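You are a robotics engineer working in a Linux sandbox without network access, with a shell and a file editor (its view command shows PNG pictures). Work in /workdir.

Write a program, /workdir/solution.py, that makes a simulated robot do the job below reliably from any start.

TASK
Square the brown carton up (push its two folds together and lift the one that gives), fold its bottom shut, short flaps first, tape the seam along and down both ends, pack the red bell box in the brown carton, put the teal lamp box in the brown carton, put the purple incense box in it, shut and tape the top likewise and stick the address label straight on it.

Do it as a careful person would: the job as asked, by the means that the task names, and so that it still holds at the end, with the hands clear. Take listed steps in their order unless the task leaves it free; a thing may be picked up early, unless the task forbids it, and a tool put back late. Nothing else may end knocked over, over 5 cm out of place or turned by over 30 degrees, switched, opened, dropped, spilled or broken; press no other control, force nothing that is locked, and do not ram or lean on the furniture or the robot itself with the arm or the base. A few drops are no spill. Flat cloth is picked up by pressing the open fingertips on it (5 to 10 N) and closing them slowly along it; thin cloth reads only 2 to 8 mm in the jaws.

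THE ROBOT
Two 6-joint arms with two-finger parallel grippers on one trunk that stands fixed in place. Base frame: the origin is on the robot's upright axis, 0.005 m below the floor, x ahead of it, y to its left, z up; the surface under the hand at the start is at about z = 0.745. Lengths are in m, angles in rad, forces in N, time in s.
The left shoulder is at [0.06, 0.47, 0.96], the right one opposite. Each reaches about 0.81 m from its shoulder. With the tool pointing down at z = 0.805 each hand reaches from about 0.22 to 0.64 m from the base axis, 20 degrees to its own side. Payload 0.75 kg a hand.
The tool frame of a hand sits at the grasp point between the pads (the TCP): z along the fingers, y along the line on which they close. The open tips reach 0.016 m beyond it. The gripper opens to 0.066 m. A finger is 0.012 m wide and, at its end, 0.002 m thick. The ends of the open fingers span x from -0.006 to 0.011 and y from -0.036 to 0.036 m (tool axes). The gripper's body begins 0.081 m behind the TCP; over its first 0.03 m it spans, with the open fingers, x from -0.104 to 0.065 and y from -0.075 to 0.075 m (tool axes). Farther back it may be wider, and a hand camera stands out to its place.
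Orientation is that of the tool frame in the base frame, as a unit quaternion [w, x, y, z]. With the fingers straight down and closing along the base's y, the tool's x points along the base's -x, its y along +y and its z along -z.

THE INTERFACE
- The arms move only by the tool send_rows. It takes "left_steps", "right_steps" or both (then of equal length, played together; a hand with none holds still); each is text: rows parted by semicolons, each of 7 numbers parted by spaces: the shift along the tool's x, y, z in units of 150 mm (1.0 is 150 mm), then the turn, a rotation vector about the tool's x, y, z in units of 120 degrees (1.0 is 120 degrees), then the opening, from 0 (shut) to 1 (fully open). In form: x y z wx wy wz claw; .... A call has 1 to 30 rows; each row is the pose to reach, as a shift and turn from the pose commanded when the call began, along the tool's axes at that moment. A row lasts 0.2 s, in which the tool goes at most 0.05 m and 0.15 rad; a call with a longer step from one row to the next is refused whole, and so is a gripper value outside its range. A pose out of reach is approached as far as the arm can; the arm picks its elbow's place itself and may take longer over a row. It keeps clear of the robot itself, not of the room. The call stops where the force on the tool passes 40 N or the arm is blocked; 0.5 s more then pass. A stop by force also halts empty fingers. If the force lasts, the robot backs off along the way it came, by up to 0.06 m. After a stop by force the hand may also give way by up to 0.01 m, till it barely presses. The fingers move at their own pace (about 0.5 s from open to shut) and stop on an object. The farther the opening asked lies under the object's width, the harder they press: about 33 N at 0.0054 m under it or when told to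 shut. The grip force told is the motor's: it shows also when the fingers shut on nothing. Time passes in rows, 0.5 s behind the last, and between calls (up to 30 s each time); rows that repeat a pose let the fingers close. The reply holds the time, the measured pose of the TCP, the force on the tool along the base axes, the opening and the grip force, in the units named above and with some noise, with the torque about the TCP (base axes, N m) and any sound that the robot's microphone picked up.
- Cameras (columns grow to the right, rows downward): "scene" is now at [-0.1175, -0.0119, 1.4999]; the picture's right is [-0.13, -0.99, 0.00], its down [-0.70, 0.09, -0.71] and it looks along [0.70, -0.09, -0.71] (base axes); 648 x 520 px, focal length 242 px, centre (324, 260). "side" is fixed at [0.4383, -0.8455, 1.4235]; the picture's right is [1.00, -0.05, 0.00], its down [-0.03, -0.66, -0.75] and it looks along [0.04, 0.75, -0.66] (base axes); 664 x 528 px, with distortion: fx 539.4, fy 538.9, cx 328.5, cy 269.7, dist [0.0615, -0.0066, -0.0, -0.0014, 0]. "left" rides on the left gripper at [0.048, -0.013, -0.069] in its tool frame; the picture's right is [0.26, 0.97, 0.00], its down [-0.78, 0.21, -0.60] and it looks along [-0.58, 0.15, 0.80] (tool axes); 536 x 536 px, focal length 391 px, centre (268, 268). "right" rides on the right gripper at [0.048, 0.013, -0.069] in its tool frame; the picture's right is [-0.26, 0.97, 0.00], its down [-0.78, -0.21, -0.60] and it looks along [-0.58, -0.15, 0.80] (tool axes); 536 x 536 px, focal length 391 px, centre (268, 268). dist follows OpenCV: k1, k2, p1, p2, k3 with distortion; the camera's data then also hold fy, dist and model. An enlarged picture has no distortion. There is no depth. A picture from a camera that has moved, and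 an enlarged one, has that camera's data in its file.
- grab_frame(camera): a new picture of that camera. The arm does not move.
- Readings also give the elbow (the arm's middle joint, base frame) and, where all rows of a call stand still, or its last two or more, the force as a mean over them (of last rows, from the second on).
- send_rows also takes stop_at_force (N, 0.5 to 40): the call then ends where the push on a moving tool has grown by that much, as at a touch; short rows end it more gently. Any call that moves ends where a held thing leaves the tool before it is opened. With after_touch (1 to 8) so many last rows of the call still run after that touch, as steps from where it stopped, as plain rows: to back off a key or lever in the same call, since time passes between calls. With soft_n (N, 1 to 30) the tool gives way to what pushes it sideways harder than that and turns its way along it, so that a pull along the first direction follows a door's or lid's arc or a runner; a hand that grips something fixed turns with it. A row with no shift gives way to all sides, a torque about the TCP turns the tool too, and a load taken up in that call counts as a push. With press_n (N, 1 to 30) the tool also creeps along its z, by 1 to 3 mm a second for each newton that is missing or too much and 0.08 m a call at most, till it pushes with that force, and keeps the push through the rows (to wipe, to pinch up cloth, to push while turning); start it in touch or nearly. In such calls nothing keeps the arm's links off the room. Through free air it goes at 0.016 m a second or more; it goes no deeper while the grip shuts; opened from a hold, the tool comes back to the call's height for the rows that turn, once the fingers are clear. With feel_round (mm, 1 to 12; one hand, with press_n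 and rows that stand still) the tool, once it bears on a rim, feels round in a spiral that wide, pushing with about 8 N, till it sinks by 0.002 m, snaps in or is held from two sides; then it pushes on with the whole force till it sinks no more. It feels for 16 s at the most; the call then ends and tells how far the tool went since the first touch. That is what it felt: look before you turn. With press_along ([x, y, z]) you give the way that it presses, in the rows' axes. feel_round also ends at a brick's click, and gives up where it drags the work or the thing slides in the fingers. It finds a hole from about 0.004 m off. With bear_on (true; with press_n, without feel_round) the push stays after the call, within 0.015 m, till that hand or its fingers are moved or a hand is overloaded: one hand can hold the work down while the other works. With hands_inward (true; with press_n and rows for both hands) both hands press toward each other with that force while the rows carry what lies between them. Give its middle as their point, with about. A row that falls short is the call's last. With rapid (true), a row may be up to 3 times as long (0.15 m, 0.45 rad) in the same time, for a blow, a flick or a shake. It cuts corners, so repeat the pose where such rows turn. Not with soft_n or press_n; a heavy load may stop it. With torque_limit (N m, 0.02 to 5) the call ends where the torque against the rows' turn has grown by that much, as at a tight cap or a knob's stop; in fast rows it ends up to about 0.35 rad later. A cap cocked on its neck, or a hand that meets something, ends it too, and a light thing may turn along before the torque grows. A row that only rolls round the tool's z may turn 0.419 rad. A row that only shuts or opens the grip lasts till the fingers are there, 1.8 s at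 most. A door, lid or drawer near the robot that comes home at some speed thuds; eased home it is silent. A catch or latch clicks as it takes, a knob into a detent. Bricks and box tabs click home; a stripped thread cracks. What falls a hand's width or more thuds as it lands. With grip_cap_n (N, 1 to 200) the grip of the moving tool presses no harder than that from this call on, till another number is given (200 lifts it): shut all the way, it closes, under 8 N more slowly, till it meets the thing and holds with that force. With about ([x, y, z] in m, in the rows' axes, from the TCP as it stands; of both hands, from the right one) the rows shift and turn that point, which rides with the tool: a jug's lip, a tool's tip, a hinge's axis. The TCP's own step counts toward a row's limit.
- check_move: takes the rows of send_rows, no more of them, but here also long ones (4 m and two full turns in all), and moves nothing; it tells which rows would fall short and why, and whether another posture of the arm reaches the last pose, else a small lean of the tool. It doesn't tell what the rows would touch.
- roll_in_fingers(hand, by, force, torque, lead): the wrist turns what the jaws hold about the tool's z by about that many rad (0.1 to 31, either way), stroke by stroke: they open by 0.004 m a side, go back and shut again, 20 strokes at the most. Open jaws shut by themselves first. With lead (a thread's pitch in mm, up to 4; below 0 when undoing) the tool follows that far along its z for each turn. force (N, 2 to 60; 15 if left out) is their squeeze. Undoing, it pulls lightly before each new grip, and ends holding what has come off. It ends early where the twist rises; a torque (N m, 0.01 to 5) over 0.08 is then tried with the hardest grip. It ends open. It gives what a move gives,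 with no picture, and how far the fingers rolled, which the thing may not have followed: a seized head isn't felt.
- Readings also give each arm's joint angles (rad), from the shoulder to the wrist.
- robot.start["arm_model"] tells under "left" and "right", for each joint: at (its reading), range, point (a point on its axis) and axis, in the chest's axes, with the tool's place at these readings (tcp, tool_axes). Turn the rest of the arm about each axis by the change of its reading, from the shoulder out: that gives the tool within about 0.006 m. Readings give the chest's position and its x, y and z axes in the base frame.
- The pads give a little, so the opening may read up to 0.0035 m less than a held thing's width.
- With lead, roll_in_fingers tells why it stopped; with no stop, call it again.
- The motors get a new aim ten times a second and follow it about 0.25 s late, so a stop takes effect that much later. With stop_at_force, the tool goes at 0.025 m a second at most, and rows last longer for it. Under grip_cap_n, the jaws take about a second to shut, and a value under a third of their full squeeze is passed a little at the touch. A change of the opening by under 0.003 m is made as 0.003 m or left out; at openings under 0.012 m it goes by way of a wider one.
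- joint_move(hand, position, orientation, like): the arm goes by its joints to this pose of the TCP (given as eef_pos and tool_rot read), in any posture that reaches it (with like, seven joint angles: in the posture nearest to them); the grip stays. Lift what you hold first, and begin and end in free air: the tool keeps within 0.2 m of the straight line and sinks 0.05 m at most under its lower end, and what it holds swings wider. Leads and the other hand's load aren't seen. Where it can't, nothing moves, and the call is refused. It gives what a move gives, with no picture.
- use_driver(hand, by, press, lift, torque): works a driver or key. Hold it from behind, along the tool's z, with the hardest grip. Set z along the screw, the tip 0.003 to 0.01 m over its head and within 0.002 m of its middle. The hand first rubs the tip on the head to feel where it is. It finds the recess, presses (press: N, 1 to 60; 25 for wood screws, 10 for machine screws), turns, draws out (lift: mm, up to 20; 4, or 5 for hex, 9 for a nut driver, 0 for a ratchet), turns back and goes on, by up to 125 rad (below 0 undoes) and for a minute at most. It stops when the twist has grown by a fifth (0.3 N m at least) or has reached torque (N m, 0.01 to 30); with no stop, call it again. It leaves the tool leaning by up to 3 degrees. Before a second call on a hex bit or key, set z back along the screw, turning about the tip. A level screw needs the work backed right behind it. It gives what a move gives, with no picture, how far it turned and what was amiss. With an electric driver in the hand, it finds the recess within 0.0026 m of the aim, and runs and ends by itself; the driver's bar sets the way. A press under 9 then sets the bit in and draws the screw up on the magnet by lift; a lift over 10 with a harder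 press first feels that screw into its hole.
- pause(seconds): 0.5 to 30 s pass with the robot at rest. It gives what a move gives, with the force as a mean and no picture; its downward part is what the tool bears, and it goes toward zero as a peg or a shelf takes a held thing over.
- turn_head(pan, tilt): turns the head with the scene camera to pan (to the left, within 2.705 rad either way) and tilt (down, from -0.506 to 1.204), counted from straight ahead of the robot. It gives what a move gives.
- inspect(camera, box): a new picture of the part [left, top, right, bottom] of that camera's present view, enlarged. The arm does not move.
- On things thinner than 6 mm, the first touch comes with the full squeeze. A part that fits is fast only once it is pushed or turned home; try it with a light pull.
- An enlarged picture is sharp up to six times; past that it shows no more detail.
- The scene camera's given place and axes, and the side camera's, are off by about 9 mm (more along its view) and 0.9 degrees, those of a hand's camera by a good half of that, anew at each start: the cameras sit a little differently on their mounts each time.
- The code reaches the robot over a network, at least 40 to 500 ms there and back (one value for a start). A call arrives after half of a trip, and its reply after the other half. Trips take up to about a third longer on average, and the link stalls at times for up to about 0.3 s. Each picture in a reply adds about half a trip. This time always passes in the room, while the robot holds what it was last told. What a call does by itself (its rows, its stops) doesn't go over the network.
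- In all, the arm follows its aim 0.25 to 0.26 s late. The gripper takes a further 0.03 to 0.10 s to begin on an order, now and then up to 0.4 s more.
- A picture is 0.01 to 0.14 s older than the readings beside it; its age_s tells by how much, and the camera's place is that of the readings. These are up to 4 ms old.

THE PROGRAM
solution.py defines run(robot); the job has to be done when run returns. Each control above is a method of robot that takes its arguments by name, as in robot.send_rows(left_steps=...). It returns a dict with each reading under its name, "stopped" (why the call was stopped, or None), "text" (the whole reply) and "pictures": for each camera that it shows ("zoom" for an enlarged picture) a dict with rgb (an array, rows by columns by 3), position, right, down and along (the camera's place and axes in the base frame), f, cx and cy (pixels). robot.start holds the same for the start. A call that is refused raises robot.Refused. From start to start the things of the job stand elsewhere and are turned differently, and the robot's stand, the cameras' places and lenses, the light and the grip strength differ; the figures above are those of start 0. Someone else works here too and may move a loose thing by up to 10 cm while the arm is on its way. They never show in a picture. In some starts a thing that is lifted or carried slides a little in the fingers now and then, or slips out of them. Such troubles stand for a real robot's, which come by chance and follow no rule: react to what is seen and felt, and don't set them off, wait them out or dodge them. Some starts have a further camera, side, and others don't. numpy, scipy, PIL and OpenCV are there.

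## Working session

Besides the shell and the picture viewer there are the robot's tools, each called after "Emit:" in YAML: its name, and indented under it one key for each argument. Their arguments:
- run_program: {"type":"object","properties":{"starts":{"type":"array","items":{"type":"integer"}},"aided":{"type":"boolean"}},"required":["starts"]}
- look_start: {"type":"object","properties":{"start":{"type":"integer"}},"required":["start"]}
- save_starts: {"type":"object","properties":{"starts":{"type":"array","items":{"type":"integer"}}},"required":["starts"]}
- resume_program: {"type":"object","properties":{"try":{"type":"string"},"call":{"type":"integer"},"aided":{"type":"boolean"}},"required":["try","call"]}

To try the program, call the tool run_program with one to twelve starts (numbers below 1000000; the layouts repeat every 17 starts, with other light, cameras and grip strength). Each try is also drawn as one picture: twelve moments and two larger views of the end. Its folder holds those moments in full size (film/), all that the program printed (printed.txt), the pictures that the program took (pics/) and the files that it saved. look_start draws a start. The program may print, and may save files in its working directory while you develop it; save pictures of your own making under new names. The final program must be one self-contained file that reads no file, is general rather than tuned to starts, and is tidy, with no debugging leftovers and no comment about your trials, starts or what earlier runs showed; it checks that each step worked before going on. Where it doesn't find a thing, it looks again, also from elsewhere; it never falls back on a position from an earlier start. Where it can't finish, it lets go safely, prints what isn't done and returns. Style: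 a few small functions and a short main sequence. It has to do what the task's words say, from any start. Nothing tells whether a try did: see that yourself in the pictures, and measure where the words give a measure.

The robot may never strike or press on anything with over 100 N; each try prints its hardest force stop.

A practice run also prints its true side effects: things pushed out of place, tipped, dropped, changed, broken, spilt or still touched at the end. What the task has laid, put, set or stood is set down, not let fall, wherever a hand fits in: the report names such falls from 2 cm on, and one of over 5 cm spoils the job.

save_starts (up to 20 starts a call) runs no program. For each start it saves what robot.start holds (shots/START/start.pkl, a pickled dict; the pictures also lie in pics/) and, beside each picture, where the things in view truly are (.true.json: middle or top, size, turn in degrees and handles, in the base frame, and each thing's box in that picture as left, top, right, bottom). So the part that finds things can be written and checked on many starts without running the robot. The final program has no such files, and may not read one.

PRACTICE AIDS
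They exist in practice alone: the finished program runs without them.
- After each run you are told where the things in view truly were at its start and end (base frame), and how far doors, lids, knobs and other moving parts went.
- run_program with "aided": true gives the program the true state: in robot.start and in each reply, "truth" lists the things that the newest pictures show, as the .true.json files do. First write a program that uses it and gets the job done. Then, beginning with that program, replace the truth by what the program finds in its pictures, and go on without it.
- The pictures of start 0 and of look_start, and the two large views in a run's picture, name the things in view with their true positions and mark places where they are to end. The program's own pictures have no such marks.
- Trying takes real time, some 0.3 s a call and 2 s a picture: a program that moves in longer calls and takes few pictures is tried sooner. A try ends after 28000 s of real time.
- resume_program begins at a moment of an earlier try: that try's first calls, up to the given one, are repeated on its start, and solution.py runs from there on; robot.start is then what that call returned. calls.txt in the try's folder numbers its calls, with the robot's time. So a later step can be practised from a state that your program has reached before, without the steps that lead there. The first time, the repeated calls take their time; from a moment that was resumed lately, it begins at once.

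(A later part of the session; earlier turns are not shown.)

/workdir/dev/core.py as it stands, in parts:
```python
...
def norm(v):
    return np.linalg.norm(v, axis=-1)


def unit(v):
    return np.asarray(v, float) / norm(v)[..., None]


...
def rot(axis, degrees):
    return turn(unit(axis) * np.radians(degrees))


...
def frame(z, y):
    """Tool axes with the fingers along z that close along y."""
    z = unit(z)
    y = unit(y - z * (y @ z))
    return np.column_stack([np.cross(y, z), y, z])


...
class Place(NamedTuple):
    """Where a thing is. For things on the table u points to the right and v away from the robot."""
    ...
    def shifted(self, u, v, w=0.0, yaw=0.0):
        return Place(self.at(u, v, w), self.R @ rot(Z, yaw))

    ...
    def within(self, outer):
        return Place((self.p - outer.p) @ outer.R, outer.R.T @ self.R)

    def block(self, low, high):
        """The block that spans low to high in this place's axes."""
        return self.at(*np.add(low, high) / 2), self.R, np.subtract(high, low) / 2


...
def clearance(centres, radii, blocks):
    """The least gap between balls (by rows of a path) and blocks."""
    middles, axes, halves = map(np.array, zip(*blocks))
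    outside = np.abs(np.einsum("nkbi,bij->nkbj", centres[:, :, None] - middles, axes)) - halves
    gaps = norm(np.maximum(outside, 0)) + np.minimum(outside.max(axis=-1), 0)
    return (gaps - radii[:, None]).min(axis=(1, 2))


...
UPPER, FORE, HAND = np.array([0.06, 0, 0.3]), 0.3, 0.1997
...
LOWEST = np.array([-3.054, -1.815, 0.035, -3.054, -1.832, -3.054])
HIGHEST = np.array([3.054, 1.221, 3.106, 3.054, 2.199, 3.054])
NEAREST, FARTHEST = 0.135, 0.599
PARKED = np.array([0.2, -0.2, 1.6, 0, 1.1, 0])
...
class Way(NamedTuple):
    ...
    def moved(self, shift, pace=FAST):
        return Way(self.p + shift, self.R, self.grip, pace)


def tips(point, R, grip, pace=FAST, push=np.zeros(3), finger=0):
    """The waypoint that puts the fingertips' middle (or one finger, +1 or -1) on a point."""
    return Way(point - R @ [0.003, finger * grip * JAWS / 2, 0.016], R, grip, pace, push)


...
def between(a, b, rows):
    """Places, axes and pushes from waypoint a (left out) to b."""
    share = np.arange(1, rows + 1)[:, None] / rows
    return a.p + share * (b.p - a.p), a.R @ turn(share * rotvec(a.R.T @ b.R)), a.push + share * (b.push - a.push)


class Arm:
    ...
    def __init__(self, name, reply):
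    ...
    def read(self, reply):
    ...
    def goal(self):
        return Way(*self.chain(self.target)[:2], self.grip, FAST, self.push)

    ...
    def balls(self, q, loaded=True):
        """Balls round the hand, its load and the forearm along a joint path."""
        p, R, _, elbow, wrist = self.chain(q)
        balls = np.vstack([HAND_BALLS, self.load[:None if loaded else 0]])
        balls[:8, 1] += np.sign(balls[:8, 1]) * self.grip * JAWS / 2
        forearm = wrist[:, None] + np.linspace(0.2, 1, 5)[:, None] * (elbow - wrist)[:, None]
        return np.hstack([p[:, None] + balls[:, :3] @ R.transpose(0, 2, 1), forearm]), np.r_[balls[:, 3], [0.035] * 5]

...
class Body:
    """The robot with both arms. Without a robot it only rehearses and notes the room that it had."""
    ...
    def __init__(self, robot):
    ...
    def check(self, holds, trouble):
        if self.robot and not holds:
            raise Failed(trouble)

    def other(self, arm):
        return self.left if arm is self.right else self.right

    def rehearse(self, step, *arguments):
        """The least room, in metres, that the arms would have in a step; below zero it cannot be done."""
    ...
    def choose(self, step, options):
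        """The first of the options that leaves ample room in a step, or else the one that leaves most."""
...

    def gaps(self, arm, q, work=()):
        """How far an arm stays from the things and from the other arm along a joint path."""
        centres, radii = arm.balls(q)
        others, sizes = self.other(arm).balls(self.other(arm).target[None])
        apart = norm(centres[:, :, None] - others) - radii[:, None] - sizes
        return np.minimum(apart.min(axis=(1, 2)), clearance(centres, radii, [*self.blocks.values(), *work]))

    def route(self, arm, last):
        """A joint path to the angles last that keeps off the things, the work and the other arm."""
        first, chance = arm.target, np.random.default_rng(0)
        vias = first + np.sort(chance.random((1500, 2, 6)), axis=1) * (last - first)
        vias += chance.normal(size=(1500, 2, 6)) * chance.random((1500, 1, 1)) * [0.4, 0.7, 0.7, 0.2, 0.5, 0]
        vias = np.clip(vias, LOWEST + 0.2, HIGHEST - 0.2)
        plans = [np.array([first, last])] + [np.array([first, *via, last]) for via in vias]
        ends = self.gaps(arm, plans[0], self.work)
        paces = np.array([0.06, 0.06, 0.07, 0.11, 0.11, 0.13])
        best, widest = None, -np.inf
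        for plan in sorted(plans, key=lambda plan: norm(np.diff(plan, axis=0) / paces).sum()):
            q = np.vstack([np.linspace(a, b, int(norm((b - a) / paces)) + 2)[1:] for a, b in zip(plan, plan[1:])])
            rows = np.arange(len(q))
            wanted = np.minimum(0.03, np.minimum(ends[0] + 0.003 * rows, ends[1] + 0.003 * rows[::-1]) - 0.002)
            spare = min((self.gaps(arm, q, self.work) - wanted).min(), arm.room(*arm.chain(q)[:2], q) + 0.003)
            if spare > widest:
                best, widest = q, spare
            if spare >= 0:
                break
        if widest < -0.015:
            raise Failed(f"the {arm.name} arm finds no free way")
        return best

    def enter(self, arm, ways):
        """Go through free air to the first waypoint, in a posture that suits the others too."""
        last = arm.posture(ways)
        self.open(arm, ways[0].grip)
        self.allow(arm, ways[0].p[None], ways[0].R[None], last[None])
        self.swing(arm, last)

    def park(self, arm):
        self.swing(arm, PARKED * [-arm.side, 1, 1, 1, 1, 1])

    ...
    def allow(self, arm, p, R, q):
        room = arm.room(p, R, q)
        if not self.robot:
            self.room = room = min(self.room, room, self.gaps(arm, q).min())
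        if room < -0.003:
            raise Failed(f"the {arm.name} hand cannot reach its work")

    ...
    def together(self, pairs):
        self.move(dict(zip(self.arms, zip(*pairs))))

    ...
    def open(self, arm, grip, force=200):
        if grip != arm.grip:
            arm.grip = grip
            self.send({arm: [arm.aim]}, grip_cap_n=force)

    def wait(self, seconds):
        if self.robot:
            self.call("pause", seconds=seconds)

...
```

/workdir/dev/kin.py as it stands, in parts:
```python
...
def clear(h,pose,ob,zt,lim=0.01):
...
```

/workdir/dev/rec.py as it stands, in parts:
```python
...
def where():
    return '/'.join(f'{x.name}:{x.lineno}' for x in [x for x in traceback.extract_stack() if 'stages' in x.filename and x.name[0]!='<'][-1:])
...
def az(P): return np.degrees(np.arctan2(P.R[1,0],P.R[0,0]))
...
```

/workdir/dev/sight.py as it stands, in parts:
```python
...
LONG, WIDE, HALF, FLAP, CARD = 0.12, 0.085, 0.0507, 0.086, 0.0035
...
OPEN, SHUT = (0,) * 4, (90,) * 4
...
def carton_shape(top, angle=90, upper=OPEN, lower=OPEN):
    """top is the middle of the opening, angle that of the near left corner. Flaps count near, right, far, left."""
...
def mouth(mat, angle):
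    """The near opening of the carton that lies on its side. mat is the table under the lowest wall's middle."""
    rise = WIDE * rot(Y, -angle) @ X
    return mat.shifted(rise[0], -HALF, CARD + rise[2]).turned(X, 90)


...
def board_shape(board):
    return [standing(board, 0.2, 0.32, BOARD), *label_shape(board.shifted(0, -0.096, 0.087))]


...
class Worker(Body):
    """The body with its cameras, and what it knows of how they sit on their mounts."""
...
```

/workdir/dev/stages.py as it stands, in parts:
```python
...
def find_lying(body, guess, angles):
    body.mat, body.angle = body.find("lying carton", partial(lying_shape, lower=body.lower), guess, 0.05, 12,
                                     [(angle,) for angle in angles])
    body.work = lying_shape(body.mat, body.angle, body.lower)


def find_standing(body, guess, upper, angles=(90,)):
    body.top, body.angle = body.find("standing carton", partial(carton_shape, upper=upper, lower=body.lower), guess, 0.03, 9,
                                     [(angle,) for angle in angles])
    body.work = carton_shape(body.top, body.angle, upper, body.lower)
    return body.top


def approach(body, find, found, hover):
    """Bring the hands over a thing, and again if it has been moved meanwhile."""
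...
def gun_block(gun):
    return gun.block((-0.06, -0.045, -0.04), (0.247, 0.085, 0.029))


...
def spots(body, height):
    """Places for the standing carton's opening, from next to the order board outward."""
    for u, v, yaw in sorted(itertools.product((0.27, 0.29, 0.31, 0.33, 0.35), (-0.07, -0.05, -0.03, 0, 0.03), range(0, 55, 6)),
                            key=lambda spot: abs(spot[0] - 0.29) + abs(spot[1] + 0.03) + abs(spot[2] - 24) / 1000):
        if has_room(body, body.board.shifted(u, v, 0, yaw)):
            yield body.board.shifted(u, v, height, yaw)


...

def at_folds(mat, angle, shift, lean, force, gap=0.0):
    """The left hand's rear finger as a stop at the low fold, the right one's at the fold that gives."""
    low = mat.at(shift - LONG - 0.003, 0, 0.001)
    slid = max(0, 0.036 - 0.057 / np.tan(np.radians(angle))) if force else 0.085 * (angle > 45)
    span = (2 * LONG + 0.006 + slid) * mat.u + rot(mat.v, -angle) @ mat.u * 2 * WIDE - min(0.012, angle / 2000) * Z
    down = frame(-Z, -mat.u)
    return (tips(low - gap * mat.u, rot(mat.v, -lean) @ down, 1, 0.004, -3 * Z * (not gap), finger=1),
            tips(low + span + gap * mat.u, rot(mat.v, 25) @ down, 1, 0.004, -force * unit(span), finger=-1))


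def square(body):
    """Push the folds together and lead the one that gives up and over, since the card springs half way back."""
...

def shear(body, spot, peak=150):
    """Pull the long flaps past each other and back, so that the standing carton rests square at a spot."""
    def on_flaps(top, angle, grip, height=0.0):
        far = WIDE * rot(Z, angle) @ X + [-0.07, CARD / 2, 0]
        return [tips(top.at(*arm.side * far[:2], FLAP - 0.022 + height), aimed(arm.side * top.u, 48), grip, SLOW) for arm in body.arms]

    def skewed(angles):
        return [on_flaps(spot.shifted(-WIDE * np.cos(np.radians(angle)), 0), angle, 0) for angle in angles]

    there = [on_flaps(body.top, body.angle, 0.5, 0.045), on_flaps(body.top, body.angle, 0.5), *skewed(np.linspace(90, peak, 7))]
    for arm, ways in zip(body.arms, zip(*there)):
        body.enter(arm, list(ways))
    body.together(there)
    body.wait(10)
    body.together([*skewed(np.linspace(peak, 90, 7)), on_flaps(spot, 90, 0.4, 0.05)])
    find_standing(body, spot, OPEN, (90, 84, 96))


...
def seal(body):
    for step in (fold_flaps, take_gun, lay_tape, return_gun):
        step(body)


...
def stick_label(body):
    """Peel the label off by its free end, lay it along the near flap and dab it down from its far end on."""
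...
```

```bash
cd /workdir && cat > dev/plan.py <<'E'
"""Offline rehearsal on the 17 layouts (practice only)."""
import sys,time,traceback,json,glob; sys.path.insert(0,'/workdir/dev')
from rec import *
def truth(s):
    T={}
    for f in glob.glob(f'/workdir/shots/{s}/pics/*.true.json'):
        d=json.load(open(f)); d=d if isinstance(d,list) else d.get('things',d)
        for t in d: T[t['name']]=t
    return T
def world(s):
    T=truth(s); o=T.get('red bell box') or T['teal lamp box']; R=rot(Z,o['yaw'])
    B=Place(np.array(o['centre'])-R@[-0.05 if 'red' in o['name'] else 0.05,0.044,o['size'][2]/2+0.012],R)
    b=Worker.__new__(Worker); Body.__init__(b,type('R',(),dict(start=pickle.load(open(f'/workdir/shots/{s}/start.pkl','rb'))))); b.robot=None
    c=T['brown carton']; b.mat=Place(np.r_[c['centre'][:2],B.p[2]],rot(Z,c['yaw'])); b.board=B; b.lower=OPEN; g=T.get('red tape gun')
    b.gun=Place(np.ravel(g['handles']),rot(Z,g['yaw'])) if g else B.shifted(b.mat.within(B).p[0]+.445,-.12,.041,90)
    b.blocks.update(table=B.block((-0.5, -0.2, -0.5), (1, 0.6, 0)), board=board_shape(B)[0],feeder=B.block((-0.06, -0.155, 0), (0.06, -0.011, 0.087)),items=B.block((-0.076, 0.018, 0), (0.076, 0.15, 0.087)), gun=gun_block(b.gun),beyond=B.block((0.1, 0.36, 0), (0.7, 0.6, 0.35)))
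    b.seen=bool(g); return b
REC={}
def allow(s,arm,p,R,q):
    tag=where()+arm.name[0]
    r=norm(p-HAND*R[...,2]-arm.shoulder); m=q-arm.offsets; j=np.minimum(m-LOWEST,HIGHEST-m).min(0)
    d={'far':FARTHEST-r.max(),'near':r.min()-NEAREST,f'q{j.argmin()}':0.1*j.min()-0.003,'jerk':0.1*(0.9-np.abs(np.diff(q,axis=0,prepend=q[:1])).max())}
    bl=arm.balls(q)
    for n,b in s.blocks.items(): d[n]=clearance(bl[0][:,4:],bl[1][4:],[b]).min()
    o=s.other(arm); c,rr=o.balls(o.target[None])
    d['arm']=(norm(bl[0][:,4:,None]-c[0])-bl[1][4:,None]-rr).min()
    for k,v in d.items():
        if v<0.03: REC[tag+' '+k]=min(REC.get(tag+' '+k,1),v)
def diag(b,job,cands,top=1,name=None):
    old=Body.allow; Body.allow=allow; out=[]
    for c in cands:
        P=c[0] if type(c) is tuple and isinstance(c[0],Place) else c
        tag=f'{P.within(b.board).p[:2].round(2)} {az(P.within(b.board)):.0f} az{az(P):.0f} {c[1:] if P is not c else ""}' if isinstance(P,Place) else str(c)
        REC.clear(); b.rehearse(job,c); r=sorted((round(1000*v),k) for k,v in REC.items()) or [(30,'')]; out.append((r[0][0],tag,r))
    out.sort(reverse=True); Body.allow=old
    for o in out[:top]: print('  ',name or job.__name__,f'{sum(o[0]>0 for o in out)}/{len(out)}',o[1],'; '.join(f'{k} {v}' for v,k in o[2][:4] if v<max(8,o[0]+1)))
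E
python3 - <<'E'
s=open('/workdir/dev/core.py').read()
s=s.replace('''    def gaps(self, arm, q, work=()):
        """How far an arm stays from the things and from the other arm along a joint path."""
        centres, radii = arm.balls(q)
''','''    def gaps(self, arm, q, working=False):
        """How far an arm stays from the things and the other arm along a joint path. At work its fingers may touch."""
        centres, radii = arm.balls(q)
        centres, radii, work = (centres[:, 4:], radii[4:], []) if working else (centres, radii, self.work)
''').replace('self.gaps(arm, plans[0], self.work)','self.gaps(arm, plans[0])').replace('self.gaps(arm, q, self.work)','self.gaps(arm, q)').replace('room, self.gaps(arm, q).min())','room, self.gaps(arm, q, working=True).min())')
open('/workdir/dev/core.py','w').write(s)
s=open('/workdir/dev/sight.py').read()
s=s.replace('self.gaps(arm, q, self.work)','self.gaps(arm, q)')
open('/workdir/dev/sight.py','w').write(s)
E
cat > /tmp/w/m1.py <<'E'
import sys; sys.path.insert(0,'/workdir/dev')
from plan import *
for s in range(17):
    b=world(s); m=b.mat.within(b.board); g=b.gun.within(b.board); print(s,b.board.p.round(2),round(az(b.board)),'mat',m.p[:2].round(2),round(az(m)),*(('gun',g.p[:2].round(2),round(az(g))-90) if b.seen else ()))
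    diag(b,lambda d,_:square(d),[0],name='square')
    b.mat=b.mat.shifted(.165,0); b.angle=78; b.left.target=PARKED*[-1,1,1,1,1,1]
    diag(b,stand_up,[(b.board.shifted(.31,-.03,.1874,24),sd) for sd in (15,0,25,35,-15)])
E
cd /tmp/w && time python3 m1.py
```

```text
0 [0.39 0.13 0.74] -82 mat [ 0.27 -0.02] 0
   square 1/1 0 square:99l feeder 2; square:99r gun 2; square:99l table 5
   stand_up 3/5 [ 0.31 -0.03] 24 az-58 (35,) stand_up:122r far 18
1 [0.47 0.18 0.74] -94 mat [ 0.29 -0.04] -1
   square 1/1 0 square:99r gun 2; square:99l table 5
   stand_up 0/5 [ 0.31 -0.03] 24 az-70 (35,) stand_up:122r far -21
2 [0.47 0.15 0.74] -81 mat [ 0.28 -0.02] -4
   square 0/1 0 square:99l far -19; square:99l q1 -18; hover:94l far -11; hover:94l q1 -11
   stand_up 0/5 [ 0.31 -0.03] 24 az-57 (35,) stand_up:122r far -49
3 [0.48 0.18 0.75] -94 mat [ 0.27 -0.02] 11
   square 1/1 0 square:99r gun 4; square:99l feeder 5; square:99l table 5
   stand_up 0/5 [ 0.31 -0.03] 24 az-70 (35,) stand_up:122r far -26
4 [0.44 0.16 0.74] -87 mat [ 0.29 -0.04] 7
   square 1/1 0 square:99r gun 3; square:99l table 5
   stand_up 0/5 [ 0.31 -0.03] 24 az-63 (35,) stand_up:122r far -8
5 [0.4  0.17 0.75] -86 mat [ 0.25 -0.01] 7
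   square 0/1 0 square:99l feeder -13; square:99l board 1; square:99r gun 3; square:99l table 5
   stand_up 4/5 [ 0.31 -0.03] 24 az-62 (35,) stand_up:122r far 4
6 [0.51 0.13 0.74] -97 mat [ 0.24 -0.04] 3
   square 0/1 0 square:99l feeder -15; square:99l board 1; square:99r gun 2; hover:94l feeder 4
   stand_up 0/5 [ 0.31 -0.03] 24 az-73 (35,) stand_up:122r far -2
7 [0.42 0.18 0.74] -81 mat [ 0.25 -0.07] 1
   square 0/1 0 square:99l feeder -13; square:99l board 1; square:99r gun 2; square:99l table 5
   stand_up 0/5 [ 0.31 -0.03] 24 az-57 (35,) stand_up:122r far -37
8 [0.45 0.13 0.74] -86 mat [ 0.26 -0.02] 0 gun [ 0.71 -0.14] 0
   square 0/1 0 square:99r gun -1; square:99l q1 0; square:99l feeder 1; square:99l far 4
   stand_up 3/5 [ 0.31 -0.03] 24 az-62 (35,) stand_up:122r far 1
9 [0.55 0.15 0.74] -102 mat [ 0.27 -0.07] 5
   square 1/1 0 square:99r gun 2; square:99l table 5; square:99l feeder 6
   stand_up 0/5 [ 0.31 -0.03] 24 az-78 (35,) stand_up:122r far -25
10 [0.44 0.13 0.74] -88 mat [ 0.28 -0.05] 19
   square 1/1 0 square:99r gun 4; square:99l table 5
   stand_up 0/5 [ 0.31 -0.03] 24 az-64 (35,) stand_up:122r q3 -12
11 [0.5  0.12 0.75] -104 mat [ 0.25 -0.02] -10 gun [ 0.69 -0.09] 0
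   square 0/1 0 square:99l far -22; square:99l q1 -22; hover:94l far -19; square:102l q1 -17
   stand_up 4/5 [ 0.31 -0.03] 24 az-80 (15,) stand_up:122r platform 11
12 [0.46 0.08 0.73] -99 mat [ 0.31 -0.03] 8
   square 0/1 0 square:99l far -34; hover:94l far -25; square:99l q1 -22; hover:94l q1 -13
   stand_up 0/5 [ 0.31 -0.03] 24 az-75 (35,) stand_up:122r near -32; stand_up:122r right shoulder -22; stand_up:122r platform 1; stand_up:121r platform 5
13 [0.41 0.09 0.73] -89 mat [ 0.27 -0.  ] -2
   square 0/1 0 square:99l far -21; square:99l q1 -20; hover:94l q1 -13; hover:94l far -12
   stand_up 3/5 [ 0.31 -0.03] 24 az-65 (35,) stand_up:121r platform 5; stand_up:122r platform 5
14 [0.53 0.13 0.74] -102 mat [ 0.26 -0.02] 0
   square 0/1 0 square:99l q1 -19; square:99l far -17; hover:94l far -12; hover:94l q1 -12
   stand_up 0/5 [ 0.31 -0.03] 24 az-78 (35,) stand_up:122r far -1
15 [0.48 0.1  0.73] -88 mat [ 0.26 -0.02] 0
   square 0/1 0 square:99l far -37; hover:94l far -28; square:99l q1 -22; hover:94l q1 -13
   stand_up 0/5 [ 0.31 -0.03] 24 az-64 (35,) stand_up:122r far -2
16 [0.41 0.08 0.74] -95 mat [ 0.27 -0.06] 1 gun [ 0.75 -0.09] 5
   square 1/1 0 square:99l q1 5; square:99l table 5; square:99l feeder 7
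   stand_up 0/5 [ 0.31 -0.03] 24 az-71 (35,) stand_up:122r near -16; stand_up:122r platform 1
real	0m1.831s
user	0m1.838s
sys	0m0.163s
```

```bash
cd /workdir && python3 - <<'E'
s=open('/workdir/dev/stages.py').read()
a=s.index('def at_folds('); b=s.index('def shear(')
s=s[:a]+'''def at_folds(mat, stance, angle, shift, lean, force, gap=0.0):
    """The left hand's rear finger as a stop at the low fold, the right one's at the fold that gives."""
    (tilt, head_start), down = stance, frame(-Z, -mat.u)
    low = mat.at(head_start + shift - LONG - 0.003, 0, 0.001 + 0.006 * np.sin(np.radians(tilt)))
    slid = max(0, 0.036 - 0.057 / np.tan(np.radians(angle))) if force else 0.085 * (angle > 45)
    span = (2 * LONG + 0.006 + slid) * mat.u + rot(mat.v, -angle) @ mat.u * 2 * WIDE
    high = mat.at(head_start + shift - LONG - 0.003 + gap, 0, 0.001 - min(0.012, angle / 2000)) + span
    return (tips(low - (gap + head_start) * bool(gap) * mat.u, rot(mat.u, tilt) @ rot(mat.v, -lean) @ down, 1, 0.004,
                 -3 * Z * (not gap), finger=1),
            tips(high, rot(mat.v, min(25, 14 + angle)) @ down, 1, 0.004, -force * unit(span), finger=-1))


def push_open(body, stance):
    """Push the folds together and lead the one that gives up and over, since the card springs half way back."""
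    rows = [(2, 0, 4, 0, 0.01), (2, 0, 14, 4), (3, 0, 16, 16), (7, 0, 20, 22), (12, 0.008, 22, 16), (18, 0.018, 27, 13),
            (25, 0.03, 35, 11), (35, 0.045, 44, 9), (45, 0.06, 53, 7)] + [(angle, 0.07, 60, 5) for angle in range(55, 140, 10)]

    def hover(mat):
        for arm, way in zip(body.arms, at_folds(mat, stance, *rows[0])):
            body.enter(arm, [way.moved(0.04 * Z), way])

    mat, = approach(body, partial(find_flat, body), [body.mat], hover)
    body.together(at_folds(mat, stance, *row) for row in rows)
    body.wait(8)
    body.go(body.right, *[at_folds(mat, stance, angle, 0.07, 60, 0, 0.004)[1] for angle in range(135, 55, -10)])
    body.together([(body.left.goal.moved(0.1 * Z - 0.02 * mat.u, STEADY), body.right.goal.moved(0.08 * Z + 0.04 * mat.u))])
    body.park(body.left)
    find_lying(body, mat.shifted(0.15 + stance[1], 0), (78, 60, 66, 72, 84, 90))


def square(body):
    push_open(body, body.choose(push_open, itertools.product((0, 10, 20, 30, 40), (0, 0.01, 0.02, 0.03))))
    body.check(body.angle > 55, "the carton has fallen shut again")


def stand_up(body, plan):
    """Pinch the lying carton's upper wall over its flap, and stand the carton on its far end."""
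    (goal, offset, sidle), arm, lying = plan, body.right, mouth(body.mat, body.angle)

    def on_wall(top, grip, sidle=min(sidle, 0)):
        return tips(top.at(offset, WIDE * np.sin(np.radians(body.angle)) + CARD / 2, -0.009),
                    rot(top.v, -sidle) @ frame(-top.R[:, 2], -top.v), grip, SLOW)

    ahead, stood = on_wall(lying, 1, sidle), on_wall(goal, 0)
    lifted, over = on_wall(lying, 0).moved(0.04 * Z, SLOW), stood.moved(0.03 * Z, STEADY)
    middle = Way(*[part[0] for part in between(lifted, over, 2)[:2]], 0).moved(0.07 * Z, STEADY)
    ways = [ahead.moved(0.012 * Z - 0.12 * ahead.R[:, 2]), ahead.moved(-0.03 * ahead.R[:, 2], STEADY), on_wall(lying, 1), lifted,
            middle, over, stood, Way(stood.p - 0.115 * stood.R[:, 2] - 0.015 * goal.v, rot(goal.u, 15) @ stood.R, 1, STEADY)]
    body.enter(arm, ways)
    body.go(arm, *ways)
    body.work = carton_shape(goal, body.angle, OPEN, body.lower)
    body.park(arm)
    find_standing(body, goal, OPEN, body.angle + np.array([0, -6, 6, 12]))


def stand_at(body, goal):
    stand_up(body, body.choose(stand_up, itertools.product([goal], (0, 0.05, -0.05), (15, 30, 45))))


'''+s[b:]
open('/workdir/dev/stages.py','w').write(s)
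E
cat > /tmp/w/m1.py <<'E'
import sys; sys.path.insert(0,'/workdir/dev')
from plan import *
for s in range(int(sys.argv[1]),17,2):
    b=world(s); print(s)
    diag(b,push_open,list(itertools.product((0, 10, 20, 30, 40), (0, 0.01, 0.02, 0.03))))
    for a in b.arms: b.park(a)
    def bottom(d,c): d.top=c; seal(d)
    def top(d,c): d.top=c; d.lower=SHUT; del d.blocks['items']; seal(d); stick_label(d)
    diag(b,bottom,list(spots(b,2*HALF+FLAP))); diag(b,top,list(spots(b,2*HALF+CARD/2)))
E
cd /tmp/w && export OMP_NUM_THREADS=1 OPENBLAS_NUM_THREADS=1; time (python3 m1.py 0 > a0 & python3 m1.py 1 > a1; wait); cat a0 a1
```

```text
0
   push_open 5/20 (0, 0) push_open:102l board 3; push_open:102l q1 3; hover:99l far 4; push_open:102l far 4
   bottom 9/230 [ 0.27 -0.07] 12 az-70  take_gun:306r table 12
   top 0/230 [0.29 0.  ] 18 az-64  fold_long:249r q4 -5; fold_long:250r q4 -5; stretch:328r table -5; fold_long:249r far -3
2
   push_open 0/20 (30, 0.01) push_open:102l feeder -3; push_open:102l table -1; push_open:102r gun 2; push_open:102l q1 4
   bottom 0/230 [ 0.27 -0.07] 12 az-69  lay_tape:340l arm -8; fold_long:249r q4 -7; fold_long:250r q4 -7; stretch:328r arm -6
   top 0/230 [ 0.29 -0.07] 12 az-69  stretch:328r table -5; lay_tape:339l far -3; lay_tape:342l far -3; lay_tape:340l far -2
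4
   push_open 4/20 (10, 0.01) push_open:102l table 3; push_open:102r gun 3
   bottom 8/230 [ 0.27 -0.07] 18 az-69  fold_long:249r q4 12; fold_long:250r q4 12; take_gun:306r table 12
   top 0/230 [0.29 0.  ] 18 az-69  stretch:328r table -5; fold_long:249r far -4; fold_long:250r far -4; lay_tape:339l far -4
6
   push_open 0/20 (30, 0.01) push_open:102l feeder -7; push_open:102l board -4; push_open:105l feeder -3; push_open:102l table -1
   bottom 2/230 [ 0.29 -0.07] 30 az-67  approach:35r q5 1; fold_long:249r q4 1; fold_long:250r q4 1; return_gun:349r q5 1
   top 0/230 [ 0.35 -0.07] 30 az-67  stretch:328r table -5; approach:35r q5 1; return_gun:349r q5 1; return_gun:351r q5 1
8
   push_open 0/20 (20, 0.01) push_open:102r gun -1; push_open:102l table 1; push_open:102l feeder 5; push_open:102l board 6
   bottom 2/230 [ 0.27 -0.07] 18 az-68  fold_long:249r q4 5; fold_long:250r q4 5
   top 0/230 [ 0.33 -0.07] 18 az-68  stretch:328r table -5; lay_tape:339l far -2; lay_tape:342l far -2; lay_tape:340l far -1
10
   push_open 3/20 (0, 0.02) push_open:102l q1 4; push_open:102l table 5; hover:99l far 6; push_open:102l far 6
   bottom 5/230 [ 0.27 -0.07] 18 az-70  fold_long:249r q4 11; fold_long:250r q4 11
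   top 0/230 [0.27 0.  ] 18 az-70  lay_tape:339l far -5; lay_tape:340l arm -5; lay_tape:342l far -5; stretch:328r table -5
12
   push_open 0/20 (30, 0.03) push_open:102l q1 -24; hover:99l q1 -17; push_open:102r gun -16; push_open:102l far -15
   bottom 7/230 [ 0.27 -0.07] 30 az-69  fold_long:249r q4 11; fold_long:250r q4 11
   top 0/230 [ 0.31 -0.03] 30 az-69  stretch:328r table -5; lay_tape:339l far -3; lay_tape:342l far -3; lay_tape:340l far -2
14
   push_open 1/20 (20, 0.01) push_open:102l table 1; push_open:102r gun 2; push_open:102l feeder 5; push_open:102l board 7
   bottom 0/230 [ 0.31 -0.07] 30 az-72  approach:35r q5 -3; return_gun:349r q5 -3; return_gun:351r q5 -3; return_gun:353r q5 -3
   top 0/230 [ 0.35 -0.07] 30 az-72  stretch:328r table -5; approach:35r q5 -3; return_gun:349r q5 -3; return_gun:351r q5 -3
16
   push_open 4/20 (20, 0.03) push_open:102l table 1
   bottom 10/230 [ 0.27 -0.07] 24 az-71  take_gun:306r table 12
   top 0/230 [0.27 0.03] 30 az-65  stretch:328r table -5; fold_long:249r q4 2; fold_long:250r q4 2; stick_label:441l far 2
1
   push_open 6/20 (0, 0) push_open:102l table 5
   bottom 13/230 [ 0.35 -0.07] 24 az-70  approach:35r q5 6; return_gun:349r q5 6; return_gun:351r q5 6; return_gun:353r q5 6
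   top 0/230 [0.29 0.  ] 24 az-70  stretch:328r table -5; fold_long:249r far 2; fold_long:250r far 2; stretch:328r q1 5
3
   push_open 6/20 (0, 0.01) push_open:102l table 5; push_open:102r gun 6
   bottom 0/230 [ 0.35 -0.07] 24 az-70  approach:35r q5 0; return_gun:349r q5 0; return_gun:351r q5 0; return_gun:353r q5 0
   top 0/230 [0.29 0.  ] 24 az-70  fold_long:249r far -5; fold_long:250r far -5; stretch:328r table -5; lay_tape:340l arm -3
5
   push_open 0/20 (20, 0.01) push_open:102l board -2; push_open:102l feeder 0; push_open:102l table 1; push_open:102r gun 3
   bottom 26/230 [ 0.29 -0.07] 18 az-68  take_gun:306r table 12
   top 0/230 [0.35 0.  ] 18 az-68  stretch:328r table -5; fold_flaps:272r gun -4; lay_tape:339l far -3; lay_tape:342l far -3
7
   push_open 0/20 (20, 0.01) push_open:102l feeder -4; push_open:102l board -2; push_open:102l table 1; push_open:102r gun 2
   bottom 7/230 [ 0.27 -0.07] 12 az-69  fold_long:249r q4 12; fold_long:250r q4 12; take_gun:306r table 12
   top 0/230 [ 0.35 -0.07] 18 az-63  stretch:328r table -5; fold_flaps:272r gun -4; fold_long:249r q4 3; fold_long:250r q4 3
9
   push_open 6/20 (10, 0) push_open:102l table 3; push_open:102l board 5
   bottom 0/230 [ 0.33 -0.07] 30 az-72  approach:35r q5 -9; lay_tape:339l far -9; lay_tape:342l far -9; return_gun:349r q5 -9
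   top 0/230 [ 0.35 -0.07] 30 az-72  approach:35r q5 -9; return_gun:349r q5 -9; return_gun:351r q5 -9; return_gun:353r q5 -9
11
   push_open 0/20 (20, 0.01) push_open:102r gun -5; push_open:102l feeder -3; push_open:102l board -2; push_open:102l table 1
   bottom 0/230 [ 0.35 -0.07] 30 az-74  approach:35r q5 -6; return_gun:349r q5 -6; return_gun:351r q5 -6; return_gun:353r q5 -6
   top 0/230 [0.31 0.  ] 42 az-62  approach:35r q5 -6; fold_long:249r q4 -6; fold_long:250r q4 -6; return_gun:349r q5 -6
13
   push_open 0/20 (30, 0.01) push_open:102l feeder -3; push_open:102l q1 -2; push_open:102l table -1; push_open:102r gun 2
   bottom 6/230 [ 0.27 -0.07] 18 az-71  take_gun:306r table 12
   top 0/230 [0.27 0.  ] 24 az-65  stretch:328r table -5; stretch:328r feeder 2; fold_long:249r q4 6; fold_long:250r q4 6
15
   push_open 0/20 (30, 0.02) push_open:102l q1 -16; hover:99l q1 -8; push_open:102r gun -8; push_open:102l far -5
   bottom 0/230 [ 0.27 -0.07] 18 az-70  lay_tape:339l far -14; lay_tape:342l far -14; lay_tape:340l far -6; fold_long:249r q4 1
   top 0/230 [ 0.29 -0.07] 24 az-64  stretch:328r table -5; fold_long:249r q4 2; fold_long:250r q4 2
real	6m24.825s
user	11m58.581s
sys	0m11.142s
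```

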